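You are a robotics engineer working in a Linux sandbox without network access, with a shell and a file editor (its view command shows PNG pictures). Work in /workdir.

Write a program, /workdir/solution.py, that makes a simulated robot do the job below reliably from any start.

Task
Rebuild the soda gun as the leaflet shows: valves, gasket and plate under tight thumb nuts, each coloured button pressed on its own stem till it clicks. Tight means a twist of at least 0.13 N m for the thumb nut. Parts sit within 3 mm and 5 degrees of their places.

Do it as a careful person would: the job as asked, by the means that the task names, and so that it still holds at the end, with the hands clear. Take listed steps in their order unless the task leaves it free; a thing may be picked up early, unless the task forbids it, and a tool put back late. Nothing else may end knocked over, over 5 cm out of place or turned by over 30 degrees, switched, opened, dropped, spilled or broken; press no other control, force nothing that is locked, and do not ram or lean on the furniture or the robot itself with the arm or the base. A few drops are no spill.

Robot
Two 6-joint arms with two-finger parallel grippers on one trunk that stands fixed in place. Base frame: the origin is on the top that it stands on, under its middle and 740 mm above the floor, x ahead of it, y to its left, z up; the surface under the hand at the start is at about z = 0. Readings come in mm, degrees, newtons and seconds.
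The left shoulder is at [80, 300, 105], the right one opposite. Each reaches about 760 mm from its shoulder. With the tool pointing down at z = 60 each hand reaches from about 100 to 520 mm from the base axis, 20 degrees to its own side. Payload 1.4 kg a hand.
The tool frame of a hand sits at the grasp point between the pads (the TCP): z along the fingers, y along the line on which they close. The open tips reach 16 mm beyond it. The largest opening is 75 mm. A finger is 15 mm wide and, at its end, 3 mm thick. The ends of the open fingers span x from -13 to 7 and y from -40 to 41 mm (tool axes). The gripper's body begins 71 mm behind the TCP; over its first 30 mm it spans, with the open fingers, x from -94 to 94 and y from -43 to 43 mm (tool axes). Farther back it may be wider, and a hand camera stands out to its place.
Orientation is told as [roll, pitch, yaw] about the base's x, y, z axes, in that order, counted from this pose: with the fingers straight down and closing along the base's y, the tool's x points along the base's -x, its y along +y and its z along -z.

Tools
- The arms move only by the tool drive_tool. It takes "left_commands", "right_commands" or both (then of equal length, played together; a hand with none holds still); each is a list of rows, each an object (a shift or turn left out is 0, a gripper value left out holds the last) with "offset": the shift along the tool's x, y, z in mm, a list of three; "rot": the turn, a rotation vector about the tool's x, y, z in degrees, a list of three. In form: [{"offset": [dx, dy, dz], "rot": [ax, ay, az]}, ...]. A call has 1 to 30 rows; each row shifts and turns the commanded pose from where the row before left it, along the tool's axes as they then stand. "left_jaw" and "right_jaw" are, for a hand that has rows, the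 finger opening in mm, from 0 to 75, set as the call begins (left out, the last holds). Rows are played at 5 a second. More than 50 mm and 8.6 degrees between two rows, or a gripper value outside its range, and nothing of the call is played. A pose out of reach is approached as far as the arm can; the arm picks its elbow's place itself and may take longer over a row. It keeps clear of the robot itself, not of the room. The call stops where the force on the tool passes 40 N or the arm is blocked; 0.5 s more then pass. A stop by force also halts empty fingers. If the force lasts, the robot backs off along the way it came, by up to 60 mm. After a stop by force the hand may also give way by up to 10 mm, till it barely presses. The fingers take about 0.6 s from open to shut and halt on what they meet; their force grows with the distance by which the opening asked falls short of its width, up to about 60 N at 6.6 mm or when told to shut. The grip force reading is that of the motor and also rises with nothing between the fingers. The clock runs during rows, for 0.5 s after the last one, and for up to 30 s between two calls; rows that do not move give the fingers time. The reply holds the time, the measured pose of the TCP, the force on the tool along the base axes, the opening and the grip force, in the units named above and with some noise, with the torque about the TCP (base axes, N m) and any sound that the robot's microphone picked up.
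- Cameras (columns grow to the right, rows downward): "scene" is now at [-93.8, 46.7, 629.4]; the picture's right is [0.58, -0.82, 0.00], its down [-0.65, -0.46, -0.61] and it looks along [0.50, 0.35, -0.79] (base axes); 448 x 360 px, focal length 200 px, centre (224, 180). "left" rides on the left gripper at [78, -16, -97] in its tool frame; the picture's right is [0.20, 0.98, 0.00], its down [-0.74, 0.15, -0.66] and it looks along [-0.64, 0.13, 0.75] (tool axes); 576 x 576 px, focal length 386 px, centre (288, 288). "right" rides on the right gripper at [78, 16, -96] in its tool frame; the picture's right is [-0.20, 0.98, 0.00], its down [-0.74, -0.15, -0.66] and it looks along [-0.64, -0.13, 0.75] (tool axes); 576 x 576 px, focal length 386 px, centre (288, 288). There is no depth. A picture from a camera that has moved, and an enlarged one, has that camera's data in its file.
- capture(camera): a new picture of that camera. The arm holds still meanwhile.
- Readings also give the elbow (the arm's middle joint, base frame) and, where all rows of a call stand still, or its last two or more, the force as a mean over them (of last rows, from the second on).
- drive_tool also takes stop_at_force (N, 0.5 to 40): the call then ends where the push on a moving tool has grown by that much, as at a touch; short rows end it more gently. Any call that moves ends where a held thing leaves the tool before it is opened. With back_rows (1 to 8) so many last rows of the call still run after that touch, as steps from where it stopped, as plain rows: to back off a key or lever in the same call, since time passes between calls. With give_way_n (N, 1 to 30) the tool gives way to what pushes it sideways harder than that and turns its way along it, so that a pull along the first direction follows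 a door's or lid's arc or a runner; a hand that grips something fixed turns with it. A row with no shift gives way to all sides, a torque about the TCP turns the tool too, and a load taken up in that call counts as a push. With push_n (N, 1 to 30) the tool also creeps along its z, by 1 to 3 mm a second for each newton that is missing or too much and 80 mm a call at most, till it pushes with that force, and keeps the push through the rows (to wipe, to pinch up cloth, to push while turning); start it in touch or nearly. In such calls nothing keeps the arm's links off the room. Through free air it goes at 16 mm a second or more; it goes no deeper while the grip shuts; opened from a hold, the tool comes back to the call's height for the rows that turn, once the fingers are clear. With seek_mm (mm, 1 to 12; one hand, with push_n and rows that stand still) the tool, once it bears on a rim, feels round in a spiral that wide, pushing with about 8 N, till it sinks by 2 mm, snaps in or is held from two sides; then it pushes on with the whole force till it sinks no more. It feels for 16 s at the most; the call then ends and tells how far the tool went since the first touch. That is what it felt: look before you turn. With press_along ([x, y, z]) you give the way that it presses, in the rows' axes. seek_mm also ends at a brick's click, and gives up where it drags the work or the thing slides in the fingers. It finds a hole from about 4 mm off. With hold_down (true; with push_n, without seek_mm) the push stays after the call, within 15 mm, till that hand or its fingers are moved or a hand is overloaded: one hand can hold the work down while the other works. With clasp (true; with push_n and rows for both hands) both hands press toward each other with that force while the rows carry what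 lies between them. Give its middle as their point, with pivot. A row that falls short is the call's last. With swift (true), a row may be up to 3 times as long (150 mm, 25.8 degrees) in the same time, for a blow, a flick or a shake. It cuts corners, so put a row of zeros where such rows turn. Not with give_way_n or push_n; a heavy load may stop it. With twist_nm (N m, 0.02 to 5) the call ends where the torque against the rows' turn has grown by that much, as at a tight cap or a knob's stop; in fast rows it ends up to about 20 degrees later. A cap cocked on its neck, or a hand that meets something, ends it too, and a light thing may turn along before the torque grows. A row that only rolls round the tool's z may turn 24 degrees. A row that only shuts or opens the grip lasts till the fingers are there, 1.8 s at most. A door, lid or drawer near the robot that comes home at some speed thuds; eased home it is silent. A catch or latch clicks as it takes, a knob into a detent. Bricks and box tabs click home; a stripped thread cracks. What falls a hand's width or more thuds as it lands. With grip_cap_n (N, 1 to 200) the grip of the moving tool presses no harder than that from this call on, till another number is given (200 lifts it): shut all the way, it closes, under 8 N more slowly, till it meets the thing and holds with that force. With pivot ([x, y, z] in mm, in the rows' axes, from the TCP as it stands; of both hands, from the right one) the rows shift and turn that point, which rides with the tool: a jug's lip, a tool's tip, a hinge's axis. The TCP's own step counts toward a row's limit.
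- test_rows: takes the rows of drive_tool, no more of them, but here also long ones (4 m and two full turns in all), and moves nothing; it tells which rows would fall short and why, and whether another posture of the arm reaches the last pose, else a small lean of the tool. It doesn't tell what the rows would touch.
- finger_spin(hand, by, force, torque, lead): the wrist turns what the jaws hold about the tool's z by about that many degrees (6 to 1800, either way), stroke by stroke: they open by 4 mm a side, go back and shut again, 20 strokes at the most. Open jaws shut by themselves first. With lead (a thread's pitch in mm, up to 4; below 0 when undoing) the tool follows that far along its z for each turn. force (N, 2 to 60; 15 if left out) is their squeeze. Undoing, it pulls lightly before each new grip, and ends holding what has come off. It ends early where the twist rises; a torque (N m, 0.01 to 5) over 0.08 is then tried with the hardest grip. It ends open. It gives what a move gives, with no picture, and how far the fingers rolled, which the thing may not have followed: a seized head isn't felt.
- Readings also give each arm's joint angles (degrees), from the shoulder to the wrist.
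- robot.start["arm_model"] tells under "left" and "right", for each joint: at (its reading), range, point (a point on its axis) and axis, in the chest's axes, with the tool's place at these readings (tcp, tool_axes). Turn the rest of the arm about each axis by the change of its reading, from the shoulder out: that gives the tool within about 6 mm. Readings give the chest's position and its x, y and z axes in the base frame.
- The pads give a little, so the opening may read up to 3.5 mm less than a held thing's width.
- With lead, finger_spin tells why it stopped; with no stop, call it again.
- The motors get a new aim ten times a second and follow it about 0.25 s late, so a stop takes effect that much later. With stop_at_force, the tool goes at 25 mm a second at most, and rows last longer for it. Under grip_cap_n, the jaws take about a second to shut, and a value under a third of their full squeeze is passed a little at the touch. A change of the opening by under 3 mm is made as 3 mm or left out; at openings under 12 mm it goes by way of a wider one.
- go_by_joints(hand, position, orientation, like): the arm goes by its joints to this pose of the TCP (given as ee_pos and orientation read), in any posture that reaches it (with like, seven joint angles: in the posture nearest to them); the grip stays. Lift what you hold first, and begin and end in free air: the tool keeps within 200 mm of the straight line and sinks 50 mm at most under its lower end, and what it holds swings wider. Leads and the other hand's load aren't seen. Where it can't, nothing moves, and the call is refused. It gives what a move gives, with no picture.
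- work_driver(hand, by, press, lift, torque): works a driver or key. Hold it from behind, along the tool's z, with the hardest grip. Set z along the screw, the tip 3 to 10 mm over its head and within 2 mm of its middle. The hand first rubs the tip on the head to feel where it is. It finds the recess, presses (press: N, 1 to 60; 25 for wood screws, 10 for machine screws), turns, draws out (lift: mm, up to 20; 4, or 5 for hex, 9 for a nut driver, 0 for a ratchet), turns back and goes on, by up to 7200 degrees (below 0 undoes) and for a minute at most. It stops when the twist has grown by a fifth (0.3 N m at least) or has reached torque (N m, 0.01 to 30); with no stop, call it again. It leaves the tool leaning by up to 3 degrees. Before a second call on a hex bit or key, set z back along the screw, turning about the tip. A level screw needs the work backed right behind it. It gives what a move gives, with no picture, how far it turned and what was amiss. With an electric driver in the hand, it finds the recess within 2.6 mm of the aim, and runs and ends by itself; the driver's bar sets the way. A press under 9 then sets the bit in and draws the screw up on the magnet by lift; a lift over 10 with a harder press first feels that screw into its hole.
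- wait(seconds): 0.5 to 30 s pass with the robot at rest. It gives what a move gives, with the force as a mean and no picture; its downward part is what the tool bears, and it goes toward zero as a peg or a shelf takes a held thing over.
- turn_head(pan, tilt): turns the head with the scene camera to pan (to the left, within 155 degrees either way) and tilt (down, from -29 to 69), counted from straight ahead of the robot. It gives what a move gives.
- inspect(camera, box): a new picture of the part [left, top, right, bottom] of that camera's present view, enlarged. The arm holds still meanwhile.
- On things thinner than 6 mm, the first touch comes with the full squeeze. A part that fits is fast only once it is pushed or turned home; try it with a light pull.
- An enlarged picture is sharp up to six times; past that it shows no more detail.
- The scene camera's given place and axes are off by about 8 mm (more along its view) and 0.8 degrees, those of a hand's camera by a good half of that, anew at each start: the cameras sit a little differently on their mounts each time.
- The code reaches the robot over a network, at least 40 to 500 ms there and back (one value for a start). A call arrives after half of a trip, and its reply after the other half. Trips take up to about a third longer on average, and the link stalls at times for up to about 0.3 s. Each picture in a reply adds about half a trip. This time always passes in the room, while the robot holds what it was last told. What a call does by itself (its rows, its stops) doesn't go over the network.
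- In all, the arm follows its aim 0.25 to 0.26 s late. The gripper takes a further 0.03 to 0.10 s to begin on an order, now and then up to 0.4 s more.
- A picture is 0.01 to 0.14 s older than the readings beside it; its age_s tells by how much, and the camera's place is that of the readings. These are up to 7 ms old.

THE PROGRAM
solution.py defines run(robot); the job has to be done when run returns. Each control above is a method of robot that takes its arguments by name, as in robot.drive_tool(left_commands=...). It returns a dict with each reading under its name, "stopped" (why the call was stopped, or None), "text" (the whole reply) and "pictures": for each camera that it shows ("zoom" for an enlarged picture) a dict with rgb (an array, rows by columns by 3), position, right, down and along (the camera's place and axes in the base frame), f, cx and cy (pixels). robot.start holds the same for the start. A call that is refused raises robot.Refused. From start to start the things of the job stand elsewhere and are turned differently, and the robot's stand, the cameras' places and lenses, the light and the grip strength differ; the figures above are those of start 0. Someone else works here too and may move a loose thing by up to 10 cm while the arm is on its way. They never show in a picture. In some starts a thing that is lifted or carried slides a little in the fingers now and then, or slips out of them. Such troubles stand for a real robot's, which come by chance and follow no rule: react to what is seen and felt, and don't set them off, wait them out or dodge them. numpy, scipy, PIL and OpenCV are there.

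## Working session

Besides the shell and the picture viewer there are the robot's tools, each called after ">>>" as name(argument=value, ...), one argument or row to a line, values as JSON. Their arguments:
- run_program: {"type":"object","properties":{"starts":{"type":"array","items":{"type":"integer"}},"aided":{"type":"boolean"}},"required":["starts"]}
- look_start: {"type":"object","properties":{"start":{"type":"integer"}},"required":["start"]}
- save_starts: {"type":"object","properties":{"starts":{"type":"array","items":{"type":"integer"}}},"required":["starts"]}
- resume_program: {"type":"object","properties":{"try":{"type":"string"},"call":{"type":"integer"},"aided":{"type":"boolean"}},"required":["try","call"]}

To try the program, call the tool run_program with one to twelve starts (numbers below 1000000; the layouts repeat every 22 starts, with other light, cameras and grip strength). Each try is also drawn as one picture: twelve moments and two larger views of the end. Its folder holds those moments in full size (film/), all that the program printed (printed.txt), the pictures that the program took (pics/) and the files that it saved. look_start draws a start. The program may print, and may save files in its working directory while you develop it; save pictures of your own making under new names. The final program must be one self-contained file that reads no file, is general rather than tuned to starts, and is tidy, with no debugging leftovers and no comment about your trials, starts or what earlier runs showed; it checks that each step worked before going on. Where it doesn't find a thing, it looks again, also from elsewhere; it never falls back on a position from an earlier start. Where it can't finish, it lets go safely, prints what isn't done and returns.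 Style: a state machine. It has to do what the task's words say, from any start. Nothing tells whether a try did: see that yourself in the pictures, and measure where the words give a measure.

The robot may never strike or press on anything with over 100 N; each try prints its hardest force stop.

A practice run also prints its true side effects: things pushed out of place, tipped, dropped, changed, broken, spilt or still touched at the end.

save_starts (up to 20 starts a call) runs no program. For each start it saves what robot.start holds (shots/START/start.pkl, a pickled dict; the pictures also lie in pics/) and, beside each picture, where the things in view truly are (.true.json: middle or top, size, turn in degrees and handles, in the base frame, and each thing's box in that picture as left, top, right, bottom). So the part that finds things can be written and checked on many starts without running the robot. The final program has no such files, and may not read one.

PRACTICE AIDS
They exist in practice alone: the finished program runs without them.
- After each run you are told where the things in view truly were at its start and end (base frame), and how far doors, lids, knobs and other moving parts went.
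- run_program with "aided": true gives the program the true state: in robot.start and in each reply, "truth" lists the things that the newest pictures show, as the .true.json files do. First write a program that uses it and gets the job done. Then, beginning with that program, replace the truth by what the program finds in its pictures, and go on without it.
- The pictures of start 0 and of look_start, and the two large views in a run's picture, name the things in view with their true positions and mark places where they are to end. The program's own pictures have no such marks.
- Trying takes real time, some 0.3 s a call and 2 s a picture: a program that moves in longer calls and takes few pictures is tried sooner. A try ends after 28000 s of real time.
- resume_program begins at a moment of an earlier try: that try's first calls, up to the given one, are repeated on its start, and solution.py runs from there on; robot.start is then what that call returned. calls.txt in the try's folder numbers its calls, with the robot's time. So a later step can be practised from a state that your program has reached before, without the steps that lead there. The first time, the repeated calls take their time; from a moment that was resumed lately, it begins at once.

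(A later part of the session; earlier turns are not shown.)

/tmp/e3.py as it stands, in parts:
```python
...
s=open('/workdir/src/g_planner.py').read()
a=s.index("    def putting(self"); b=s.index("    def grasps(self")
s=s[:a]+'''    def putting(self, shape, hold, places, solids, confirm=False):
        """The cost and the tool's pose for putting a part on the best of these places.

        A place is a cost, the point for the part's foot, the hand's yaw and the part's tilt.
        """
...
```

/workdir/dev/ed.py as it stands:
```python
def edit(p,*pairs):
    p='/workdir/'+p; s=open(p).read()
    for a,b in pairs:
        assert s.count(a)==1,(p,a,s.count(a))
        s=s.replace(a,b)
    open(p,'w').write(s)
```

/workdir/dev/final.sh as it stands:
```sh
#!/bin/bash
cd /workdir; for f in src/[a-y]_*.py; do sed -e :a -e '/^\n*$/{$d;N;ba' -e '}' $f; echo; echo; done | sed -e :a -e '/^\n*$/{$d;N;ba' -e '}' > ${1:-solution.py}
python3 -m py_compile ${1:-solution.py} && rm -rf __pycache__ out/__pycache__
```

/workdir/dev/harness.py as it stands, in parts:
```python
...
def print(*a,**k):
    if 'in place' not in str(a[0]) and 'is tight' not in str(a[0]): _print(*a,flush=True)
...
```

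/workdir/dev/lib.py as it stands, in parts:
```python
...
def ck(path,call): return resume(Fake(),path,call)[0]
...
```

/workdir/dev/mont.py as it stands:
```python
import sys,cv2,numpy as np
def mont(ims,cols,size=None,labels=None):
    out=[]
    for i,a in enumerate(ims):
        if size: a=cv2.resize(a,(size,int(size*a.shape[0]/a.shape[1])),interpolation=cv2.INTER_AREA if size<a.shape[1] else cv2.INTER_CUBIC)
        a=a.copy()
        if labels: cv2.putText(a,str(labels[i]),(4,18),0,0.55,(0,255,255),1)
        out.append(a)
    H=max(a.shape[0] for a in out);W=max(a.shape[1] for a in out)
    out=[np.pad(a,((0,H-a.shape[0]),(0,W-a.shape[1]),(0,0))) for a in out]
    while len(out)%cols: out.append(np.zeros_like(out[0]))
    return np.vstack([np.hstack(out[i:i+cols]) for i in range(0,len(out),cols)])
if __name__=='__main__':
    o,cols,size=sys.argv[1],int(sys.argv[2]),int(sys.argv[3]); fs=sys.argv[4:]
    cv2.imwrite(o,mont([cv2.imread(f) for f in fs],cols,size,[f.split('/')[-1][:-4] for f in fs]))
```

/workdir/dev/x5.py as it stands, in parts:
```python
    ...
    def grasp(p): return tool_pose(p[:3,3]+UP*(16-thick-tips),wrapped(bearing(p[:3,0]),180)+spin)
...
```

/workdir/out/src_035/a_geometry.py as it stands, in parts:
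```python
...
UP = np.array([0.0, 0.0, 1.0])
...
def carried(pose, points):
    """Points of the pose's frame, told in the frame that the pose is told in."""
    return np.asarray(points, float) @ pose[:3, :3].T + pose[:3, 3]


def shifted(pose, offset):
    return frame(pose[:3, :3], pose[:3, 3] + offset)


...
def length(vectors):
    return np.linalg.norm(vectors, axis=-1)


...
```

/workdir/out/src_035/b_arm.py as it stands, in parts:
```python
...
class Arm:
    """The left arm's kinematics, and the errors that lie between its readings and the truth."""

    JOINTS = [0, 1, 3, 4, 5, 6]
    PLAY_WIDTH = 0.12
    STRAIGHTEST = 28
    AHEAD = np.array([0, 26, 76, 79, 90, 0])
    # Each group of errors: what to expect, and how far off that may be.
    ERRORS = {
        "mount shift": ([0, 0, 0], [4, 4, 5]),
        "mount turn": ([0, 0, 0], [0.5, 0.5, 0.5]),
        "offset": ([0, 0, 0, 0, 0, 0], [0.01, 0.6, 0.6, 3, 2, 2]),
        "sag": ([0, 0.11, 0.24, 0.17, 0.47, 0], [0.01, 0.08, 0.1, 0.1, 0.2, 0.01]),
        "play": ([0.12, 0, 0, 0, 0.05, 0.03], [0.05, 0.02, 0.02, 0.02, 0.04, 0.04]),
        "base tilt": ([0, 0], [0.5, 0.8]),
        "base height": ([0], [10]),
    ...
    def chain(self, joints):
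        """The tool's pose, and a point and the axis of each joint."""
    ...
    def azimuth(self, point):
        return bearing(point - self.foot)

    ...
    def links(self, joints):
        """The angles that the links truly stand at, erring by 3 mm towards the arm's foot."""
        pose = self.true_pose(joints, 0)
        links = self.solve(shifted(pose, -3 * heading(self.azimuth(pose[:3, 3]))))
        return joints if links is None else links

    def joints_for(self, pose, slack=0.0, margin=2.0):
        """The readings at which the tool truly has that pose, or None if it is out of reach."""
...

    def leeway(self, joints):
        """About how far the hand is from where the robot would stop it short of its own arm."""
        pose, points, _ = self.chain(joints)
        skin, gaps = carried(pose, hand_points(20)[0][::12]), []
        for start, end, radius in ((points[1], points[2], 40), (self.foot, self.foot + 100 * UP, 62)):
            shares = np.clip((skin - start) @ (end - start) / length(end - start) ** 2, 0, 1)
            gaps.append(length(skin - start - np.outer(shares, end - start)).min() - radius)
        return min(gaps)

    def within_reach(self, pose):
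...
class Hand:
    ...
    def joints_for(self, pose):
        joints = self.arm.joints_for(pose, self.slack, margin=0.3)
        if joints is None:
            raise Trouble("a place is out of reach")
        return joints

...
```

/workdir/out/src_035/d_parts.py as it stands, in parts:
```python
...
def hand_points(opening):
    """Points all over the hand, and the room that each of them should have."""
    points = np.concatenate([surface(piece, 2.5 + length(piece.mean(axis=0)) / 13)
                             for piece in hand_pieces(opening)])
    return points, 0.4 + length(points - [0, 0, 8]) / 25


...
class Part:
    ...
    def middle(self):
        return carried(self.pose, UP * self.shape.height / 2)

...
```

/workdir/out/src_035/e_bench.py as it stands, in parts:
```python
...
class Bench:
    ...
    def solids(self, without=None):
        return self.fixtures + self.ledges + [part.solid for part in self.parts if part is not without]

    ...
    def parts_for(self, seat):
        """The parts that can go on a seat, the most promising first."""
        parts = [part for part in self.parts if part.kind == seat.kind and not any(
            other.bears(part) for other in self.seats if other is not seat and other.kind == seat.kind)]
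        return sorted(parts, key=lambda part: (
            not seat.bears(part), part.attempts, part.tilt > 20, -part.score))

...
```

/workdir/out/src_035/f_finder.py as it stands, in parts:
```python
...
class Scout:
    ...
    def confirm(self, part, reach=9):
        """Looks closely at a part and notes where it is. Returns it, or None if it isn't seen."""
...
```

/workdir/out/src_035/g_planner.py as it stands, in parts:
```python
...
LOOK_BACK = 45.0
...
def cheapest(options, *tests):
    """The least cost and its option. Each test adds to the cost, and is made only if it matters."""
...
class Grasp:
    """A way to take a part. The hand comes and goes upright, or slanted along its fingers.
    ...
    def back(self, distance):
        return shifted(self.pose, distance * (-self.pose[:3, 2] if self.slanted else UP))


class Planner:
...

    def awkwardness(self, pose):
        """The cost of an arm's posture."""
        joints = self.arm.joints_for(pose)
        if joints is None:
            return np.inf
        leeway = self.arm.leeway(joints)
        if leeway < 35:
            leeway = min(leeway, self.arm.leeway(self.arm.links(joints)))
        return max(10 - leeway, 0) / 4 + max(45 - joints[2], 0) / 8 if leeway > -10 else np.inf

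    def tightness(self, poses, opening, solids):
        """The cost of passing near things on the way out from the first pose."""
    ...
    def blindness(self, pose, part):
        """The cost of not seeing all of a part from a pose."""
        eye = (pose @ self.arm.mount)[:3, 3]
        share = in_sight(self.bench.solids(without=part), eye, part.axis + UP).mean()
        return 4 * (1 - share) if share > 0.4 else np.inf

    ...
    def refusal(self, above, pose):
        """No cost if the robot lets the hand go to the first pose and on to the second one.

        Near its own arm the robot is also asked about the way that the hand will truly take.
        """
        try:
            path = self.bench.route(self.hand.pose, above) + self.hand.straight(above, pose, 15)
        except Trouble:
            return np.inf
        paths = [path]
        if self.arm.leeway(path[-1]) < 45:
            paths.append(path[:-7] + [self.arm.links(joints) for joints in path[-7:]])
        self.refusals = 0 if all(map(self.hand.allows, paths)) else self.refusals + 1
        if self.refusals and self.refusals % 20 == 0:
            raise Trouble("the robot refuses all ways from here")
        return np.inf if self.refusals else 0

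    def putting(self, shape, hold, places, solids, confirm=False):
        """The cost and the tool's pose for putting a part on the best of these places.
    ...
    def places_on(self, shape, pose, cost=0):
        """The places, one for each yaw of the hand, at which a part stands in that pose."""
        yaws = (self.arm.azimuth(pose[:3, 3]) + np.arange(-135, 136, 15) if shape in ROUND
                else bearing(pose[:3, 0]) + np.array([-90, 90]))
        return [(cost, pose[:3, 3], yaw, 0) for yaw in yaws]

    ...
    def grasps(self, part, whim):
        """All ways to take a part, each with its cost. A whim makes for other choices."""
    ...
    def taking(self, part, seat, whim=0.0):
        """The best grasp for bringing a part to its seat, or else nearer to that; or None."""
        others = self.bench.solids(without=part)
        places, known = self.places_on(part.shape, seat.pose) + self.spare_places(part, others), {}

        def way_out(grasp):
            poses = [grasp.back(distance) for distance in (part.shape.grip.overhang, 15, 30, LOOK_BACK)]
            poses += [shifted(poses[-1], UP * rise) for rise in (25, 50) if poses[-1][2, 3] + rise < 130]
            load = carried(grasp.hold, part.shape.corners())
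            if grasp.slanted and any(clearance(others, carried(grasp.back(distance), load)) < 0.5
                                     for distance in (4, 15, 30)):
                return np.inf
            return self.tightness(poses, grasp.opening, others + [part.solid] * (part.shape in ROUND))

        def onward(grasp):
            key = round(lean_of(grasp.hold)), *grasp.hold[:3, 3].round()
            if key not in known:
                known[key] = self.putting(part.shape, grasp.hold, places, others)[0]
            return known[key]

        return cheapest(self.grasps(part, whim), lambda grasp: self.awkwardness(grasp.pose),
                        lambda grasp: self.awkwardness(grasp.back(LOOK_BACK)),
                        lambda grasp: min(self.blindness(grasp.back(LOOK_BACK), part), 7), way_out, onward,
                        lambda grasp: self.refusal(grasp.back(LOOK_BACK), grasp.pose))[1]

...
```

```bash
cd /workdir/dev; cat > u6.py <<'E'
from lib import *
import re,io,contextlib
seen={}
for f in sorted(glob.glob('runs/03[2-6]_start*/trace.txt')):
    name=f.split('/')[1]; s=int(name.split('start')[1])
    for m in re.finditer(r'CHOOSE:(\d+) APPROACH:\d+ \[grasp ([^\]]*)\] AIM:(\d+) (?:\[[^c][^\]]*\] )*\[confirm@\d+ [\d.]+ \[ *([-\d.]+) +([-\d.]+) +([-\d.]+) *\]',open(f).read()):
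        x,y=float(m[4]),float(m[5])
        if np.hypot(x-60,y-300)<120: seen.setdefault((s%22,round(x/12),round(y/12)),(name,int(m[1]),m[2],int(m[3])-int(m[1]),x,y))
for k,(name,call,old,n,x,y) in sorted(seen.items()):
    try: job=ck(name,call)
    except Exception as e: print(name,'no ck',e); continue
    b=job.bench; seat=next(s for s in b.seats if not s.done); ps=b.parts_for(seat)
    part=min(ps,key=lambda p:length(p.middle[:2]-[x,y])); NOTES.clear(); t=time.time()
    g=job.planner.taking(part,seat,0); j=b.arm.joints_for(g.pose) if g else None
    print(name,seat.kind,part.middle.round(),'old',old,'calls',n,'|',NOTES[-1],'' if g is None else 'lee %.0f %.0f'%(b.arm.leeway(j,g.opening),b.arm.leeway(b.arm.links(j),g.opening)),'%.1fs'%(time.time()-t))
E
PYTHONPATH=. python3 - <<'E'
from ed import edit
edit('src/b_arm.py',
('''    def leeway(self, joints):
        """About how far the hand is from where the robot would stop it short of its own arm."""
        pose, points, _ = self.chain(joints)
        skin, gaps = carried(pose, hand_points(20)[0][::12]), []
        for start, end, radius in ((points[1], points[2], 40), (self.foot, self.foot + 100 * UP, 62)):
            shares = np.clip((skin - start) @ (end - start) / length(end - start) ** 2, 0, 1)
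            gaps.append(length(skin - start - np.outer(shares, end - start)).min() - radius)
        return min(gaps)
''','''    def leeway(self, joints, opening):
        """About how far the hand is from where the robot would stop it short of its own arm."""
        pose, points, _ = self.chain(joints)
        balls = np.array(self.HAND_BALLS + [(x, side * (opening / 2 + y), z, radius)
                                            for x, y, z, radius in self.FINGER_BALLS for side in (-1, 1)])
        upper_arm = (points[1], points[2], 47)
        column = (self.foot, self.foot + 105 * UP, 35)
        foot_plate = (self.foot + [4, -71, 44], self.foot + [4, 71, 44], 34)
        middles, gaps = carried(pose, balls[:, :3]), []
        for start, end, radius in (upper_arm, column, foot_plate):
            shares = np.clip((middles - start) @ (end - start) / length(end - start) ** 2, 0, 1)
            gaps.append(length(middles - start - np.outer(shares, end - start)) - balls[:, 3] - radius)
        return np.min(gaps)
'''),
('''    # Each group of errors''','''    # The room that the robot keeps around the hand, as balls in the tool's frame: middle and radius.
    HAND_BALLS = [(-82, -3, -84, 47), (-20, 3, -77, 45), (83, -20, -112, 15), (-30, 1, -148, 34)]
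    FINGER_BALLS = [(-1, -2, 3, 18), (-17, -3, -46, 37)]
    # Each group of errors'''))
edit('src/g_planner.py',
('def awkwardness(self, pose):','def awkwardness(self, pose, opening=30):'),
('''        leeway = self.arm.leeway(joints)
        if leeway < 35:
            leeway = min(leeway, self.arm.leeway(self.arm.links(joints)))
        return max(10 - leeway, 0) / 4 + max(45 - joints[2], 0) / 8 if leeway > -10 else np.inf
''','''        leeway = self.arm.leeway(joints, opening)
        if leeway < 35:
            leeway = min(leeway, self.arm.leeway(self.arm.links(joints), opening))
        return max(8 - leeway, 0) / 2 + max(45 - joints[2], 0) / 8 if leeway > -10 else np.inf
'''),
('self.arm.leeway(path[-1]) < 45','self.arm.leeway(path[-1], self.hand.opening) < 45'),
('''        return cheapest(self.grasps(part, whim), lambda grasp: self.awkwardness(grasp.pose),
                        lambda grasp: self.awkwardness(grasp.back(LOOK_BACK)),''','''        return cheapest(self.grasps(part, whim), lambda grasp: self.awkwardness(grasp.pose, grasp.opening),
                        lambda grasp: self.awkwardness(grasp.back(LOOK_BACK), grasp.opening),'''))
E
OMP_NUM_THREADS=1 python3 u6.py
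```

```text
032_start22 valve [142. 223.  18.] old y45 p0 r0 a0 o19 calls 3 | tell taking TypeError('<lambda>() takes 4 positional arguments but 5 were given') lee 11 13 0.1s
032_start23 blue button [134. 343.   7.] old y44 p8 r-10 a0 sl o27 calls 5 | tell taking TypeError('<lambda>() takes 4 positional arguments but 5 were given') lee 8 13 19.9s
032_start23 white button [167. 258.   7.] old y45 p0 r0 a0 o27 calls 3 | tell taking TypeError('<lambda>() takes 4 positional arguments but 5 were given') lee 17 10 0.1s
033_start24 orange button [132. 261.   7.] old y45 p16 r0 a0 sl o27 calls 7 | tell taking TypeError('<lambda>() takes 4 positional arguments but 5 were given') lee 12 10 11.4s
033_start24 valve [171. 335.  18.] old y45 p0 r0 a0 o19 calls 3 | tell taking TypeError('<lambda>() takes 4 positional arguments but 5 were given') lee 22 15 0.1s
032_start26 red button [132. 223.   7.] old y45 p0 r0 a0 o27 calls 3 | tell taking TypeError('<lambda>() takes 4 positional arguments but 5 were given') lee 7 6 0.2s
033_start50 green button [114. 240.   7.] old y45 p16 r0 a0 sl o27 calls 5 | tell taking TypeError('<lambda>() takes 4 positional arguments but 5 were given') lee 6 6 14.8s
033_start50 thumb nut [143. 306.  10.] old y45 p16 r0 a0 sl o32 calls 4 | tell taking TypeError('<lambda>() takes 4 positional arguments but 5 were given') lee 13 11 3.7s
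033_start50 red button [154. 240.   7.] old y60 p0 r0 a0 o27 calls 3 | tell taking TypeError('<lambda>() takes 4 positional arguments but 5 were given') lee 14 8 0.1s
032_start29 white button [125. 378.   7.] old y-60 p0 r10 a0 o27 calls 6 | tell taking TypeError('<lambda>() takes 4 positional arguments but 5 were given') lee 8 3 7.0s
032_start29 valve [146. 323.  19.] old y45 p8 r0 a0 sl o19 calls 5 | tell taking TypeError('<lambda>() takes 4 positional arguments but 5 were given') lee 4 7 5.7s
032_start30 purple button [155. 334.   7.] old y45 p8 r0 a0 o27 calls 5 | tell taking TypeError('<lambda>() takes 4 positional arguments but 5 were given') lee 13 9 0.6s
032_start32 valve [115. 401.   5.] old y-20 p32 r0 a0 o19 calls 3 | tell taking TypeError('<lambda>() takes 4 positional arguments but 5 were given') lee 10 12 7.2s
033_start54 valve [114. 402.   5.] old y-19 p32 r0 a0 o19 calls 3 | tell taking TypeError('<lambda>() takes 4 positional arguments but 5 were given') lee 10 13 7.0s
033_start34 purple button [176. 297.   7.] old y45 p0 r0 a0 o27 calls 3 | tell taking TypeError('<lambda>() takes 4 positional arguments but 5 were given') lee 17 10 0.2s
032_start36 valve [107. 351.  18.] old y-54 p16 r20 a3 sl o19 calls 20 | tell taking TypeError('<lambda>() takes 4 positional arguments but 5 were given') lee 1 -9 22.0s
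032_start36 thumb nut [126. 281.  10.] old y27 p16 r-10 a0 sl o32 calls 4 | tell taking TypeError('<lambda>() takes 4 positional arguments but 5 were given') lee 4 6 17.3s
032_start36 green button [168. 286.   7.] old y45 p0 r0 a0 o27 calls 3 | tell taking TypeError('<lambda>() takes 4 positional arguments but 5 were given') lee 15 7 0.2s
033_start38 thumb nut [174. 274.  10.] old y45 p0 r0 a0 o32 calls 3 | tell taking TypeError('<lambda>() takes 4 positional arguments but 5 were given') lee 16 11 0.2s
033_start40 red button [148. 236.   7.] old y45 p0 r0 a0 o27 calls 3 | tell taking TypeError('<lambda>() takes 4 positional arguments but 5 were given') lee 15 7 0.2s
033_start41 white button [146. 338.   7.] old y45 p8 r0 a0 sl o27 calls 5 | tell taking TypeError('<lambda>() takes 4 positional arguments but 5 were given') lee 8 10 4.9s
033_start41 blue button [157. 265.   7.] old y45 p0 r0 a0 o27 calls 3 | tell taking TypeError('<lambda>() takes 4 positional arguments but 5 were given') lee 14 12 0.3s
036_start21 blue button [133. 363.   7.] old y-59 p8 r10 a0 o27 calls 21 | tell taking TypeError('<lambda>() takes 4 positional arguments but 5 were given') lee -1 -1 8.8s
```

```bash
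cd /workdir/dev; python3 - <<'E'
s=open('u6.py').read()
s=s.replace("taking(part,seat,0)","taking(part,seat,whim=0)").replace("<120","<105")
s=s.replace("    print(name,seat.kind,","""    y,p,r,a=map(float,re.match(r'y(\\S+) p(\\S+) r(\\S+) a(\\S+)',old).groups()); o=int(old.split('o')[-1]); G=Grasp(part,b.arm.azimuth(part.middle)+y,p,r,a,False,o); J=b.arm.joints_for(G.pose)
    old+=' lee %.0f %.0f'%(b.arm.leeway(J,o),b.arm.leeway(b.arm.links(J),o))
    print(name,seat.kind,""")
open('u6.py','w').write(s)
E
OMP_NUM_THREADS=1 python3 u6.py
```

```text
032_start23 blue button [134. 343.   7.] old y44 p8 r-10 a0 sl o27 lee 1 3 calls 5 | grasp y27 p16 r-10 a0 sl o27 lee 8 13 19.1s
033_start24 orange button [132. 261.   7.] old y45 p16 r0 a0 sl o27 lee 7 2 calls 7 | grasp y45 p24 r0 a0 sl o27 lee 12 10 11.5s
033_start50 green button [114. 240.   7.] old y45 p16 r0 a0 sl o27 lee 2 0 calls 5 | grasp y45 p24 r0 a0 sl o27 lee 6 6 13.5s
033_start50 thumb nut [143. 306.  10.] old y45 p16 r0 a0 sl o32 lee 6 2 calls 4 | grasp y45 p24 r0 a0 sl o32 lee 13 11 3.7s
032_start29 white button [125. 378.   7.] old y-60 p0 r10 a0 o27 lee 3 8 calls 6 | grasp y-60 p8 r0 a0 sl o27 lee 8 3 6.3s
032_start29 valve [146. 323.  19.] old y45 p8 r0 a0 sl o19 lee -4 -2 calls 5 | grasp y45 p16 r0 a0 sl o19 lee 4 7 4.4s
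032_start30 purple button [155. 334.   7.] old y45 p8 r0 a0 o27 lee 13 9 calls 5 | grasp y45 p8 r0 a0 sl o27 lee 13 9 0.5s
032_start36 valve [107. 351.  18.] old y-54 p16 r20 a3 sl o19 lee 7 -5 calls 20 | grasp y-56 p24 r10 a3 sl o19 lee 1 -9 22.7s
032_start36 thumb nut [126. 281.  10.] old y27 p16 r-10 a0 sl o32 lee -1 -2 calls 4 | grasp y26 p24 r-10 a0 sl o32 lee 4 6 16.9s
033_start41 white button [146. 338.   7.] old y45 p8 r0 a0 sl o27 lee 0 3 calls 5 | grasp y45 p16 r0 a0 sl o27 lee 8 10 4.4s
033_start41 blue button [157. 265.   7.] old y45 p0 r0 a0 o27 lee 5 2 calls 3 | grasp y45 p8 r0 a0 o27 lee 14 12 0.4s
036_start21 blue button [133. 363.   7.] old y-59 p8 r10 a0 o27 lee 15 13 calls 21 | grasp y30 p8 r0 a0 o27 lee -1 -1 8.8s
```

```bash
cd /workdir/dev; cat > u7.py <<'E'
from lib import *
job=ck('036_start21',705); b=job.bench; pl=job.planner; seat=next(s for s in b.seats if not s.done); part=b.parts_for(seat)[0]
others=b.solids(without=part); az=b.arm.azimuth(part.middle); places=pl.places_on(part.shape,seat.pose)
for y,p,r in ((-60,8,10),(-60,8,0),(-45,8,0),(-45,16,0),(-60,0,0),(30,8,0),(30,16,0),(15,16,0),(-30,16,0),(90,0,0),(75,8,0)):
    g=Grasp(part,az+y,p,r,0,False,27); j=b.arm.joints_for(g.pose)
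    if j is None: print(y,p,r,None); continue
    poses=[g.back(d) for d in (0,15,30,45)]; poses+=[shifted(poses[-1],UP*k) for k in (25,50) if poses[-1][2,3]+k<130]
    print(y,p,r,'lee %.0f'%b.arm.leeway(j,27),'awk %.1f %.1f blind %.1f tight %.1f onward %.1f'%(pl.awkwardness(g.pose,27),pl.awkwardness(g.back(45),27),pl.blindness(g.back(45),part),pl.tightness(poses,27,others+[part.solid]),pl.putting(part.shape,g.hold,places,others)[0]),j.round())
E
OMP_NUM_THREADS=1 python3 u7.py
```

```text
-60 8 10 lee 15 awk 0.0 2.3 blind 0.0 tight 3.7 onward 0.0 [-28. -16. 145.  62.  88. -47.]
-60 8 0 lee 7 awk 3.8 5.7 blind 0.0 tight 0.5 onward 0.0 [-19. -24. 150.  60.  94. -38.]
-45 8 0 lee -12 awk inf 8.2 blind 0.0 tight 0.5 onward 0.0 [-25. -21. 148.  59.  93. -29.]
-45 16 0 lee -14 awk inf 8.6 blind 0.0 tight 1.5 onward 1.2 [-21. -12. 145.  60.  96. -25.]
-60 0 0 lee -0 awk 5.8 8.2 blind 0.0 tight 0.0 onward 0.0 [-26. -33. 152.  60.  89. -46.]
30 8 0 lee -1 awk 4.7 0.4 blind 0.0 tight 0.5 onward 0.0 [-56. -19. 146.  59.  87.  15.]
30 16 0 lee 3 awk 3.1 0.3 blind 0.0 tight 1.5 onward 1.2 [-57.  -9. 142.  60.  85.  13.]
15 16 0 lee -13 awk inf 4.9 blind 0.0 tight 1.5 onward 1.2 [-50.  -8. 141.  61.  87.   5.]
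-30 16 0 lee -26 awk inf inf blind 0.0 tight 1.5 onward 1.2 [-28. -10. 143.  60.  94. -17.]
90 0 0 lee -16 awk inf inf blind 0.0 tight inf onward 0.0 [-69. -37. 153.  62.  89.  62.]
75 8 0 lee -17 awk inf 8.8 blind 0.0 tight inf onward 0.0 [-73. -26. 150.  60.  84.  42.]
```

```bash
cd /workdir/dev; PYTHONPATH=. python3 - <<'E'
from ed import edit
edit('src/g_planner.py',('max(8 - leeway, 0) / 2 + max(45','max(10 - leeway, 0) ** 2 / 20 + max(45'))
E
OMP_NUM_THREADS=1 python3 u6.py; cd ..; dev/final.sh out/final.py; python3 dev/lint.py; dev/build.sh
```

```text
032_start23 blue button [134. 343.   7.] old y44 p8 r-10 a0 sl o27 lee 1 3 calls 5 | grasp y27 p16 r-10 a0 sl o27 lee 8 13 19.8s
033_start24 orange button [132. 261.   7.] old y45 p16 r0 a0 sl o27 lee 7 2 calls 7 | grasp y45 p24 r0 a0 sl o27 lee 12 10 11.3s
033_start50 green button [114. 240.   7.] old y45 p16 r0 a0 sl o27 lee 2 0 calls 5 | grasp y45 p24 r0 a0 sl o27 lee 6 6 13.5s
033_start50 thumb nut [143. 306.  10.] old y45 p16 r0 a0 sl o32 lee 6 2 calls 4 | grasp y45 p24 r0 a0 sl o32 lee 13 11 4.0s
032_start29 white button [125. 378.   7.] old y-60 p0 r10 a0 o27 lee 3 8 calls 6 | grasp y-60 p8 r0 a0 sl o27 lee 8 3 5.8s
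032_start29 valve [146. 323.  19.] old y45 p8 r0 a0 sl o19 lee -4 -2 calls 5 | grasp y45 p16 r0 a0 sl o19 lee 4 7 4.4s
032_start30 purple button [155. 334.   7.] old y45 p8 r0 a0 o27 lee 13 9 calls 5 | grasp y45 p8 r0 a0 sl o27 lee 13 9 0.6s
032_start36 valve [107. 351.  18.] old y-54 p16 r20 a3 sl o19 lee 7 -5 calls 20 | grasp y-39 p16 r20 a3 sl o19 lee 5 -5 24.9s
032_start36 thumb nut [126. 281.  10.] old y27 p16 r-10 a0 sl o32 lee -1 -2 calls 4 | grasp y26 p24 r-10 a0 sl o32 lee 4 6 17.4s
033_start41 white button [146. 338.   7.] old y45 p8 r0 a0 sl o27 lee 0 3 calls 5 | grasp y45 p16 r0 a0 sl o27 lee 8 10 5.5s
033_start41 blue button [157. 265.   7.] old y45 p0 r0 a0 o27 lee 5 2 calls 3 | grasp y45 p8 r0 a0 o27 lee 14 12 0.5s
036_start21 blue button [133. 363.   7.] old y-59 p8 r10 a0 o27 lee 15 13 calls 21 | grasp y29 p8 r-10 a0 o27 lee 9 7 14.0s
2170 lines; >100: 69 >110: 0 max 110
```

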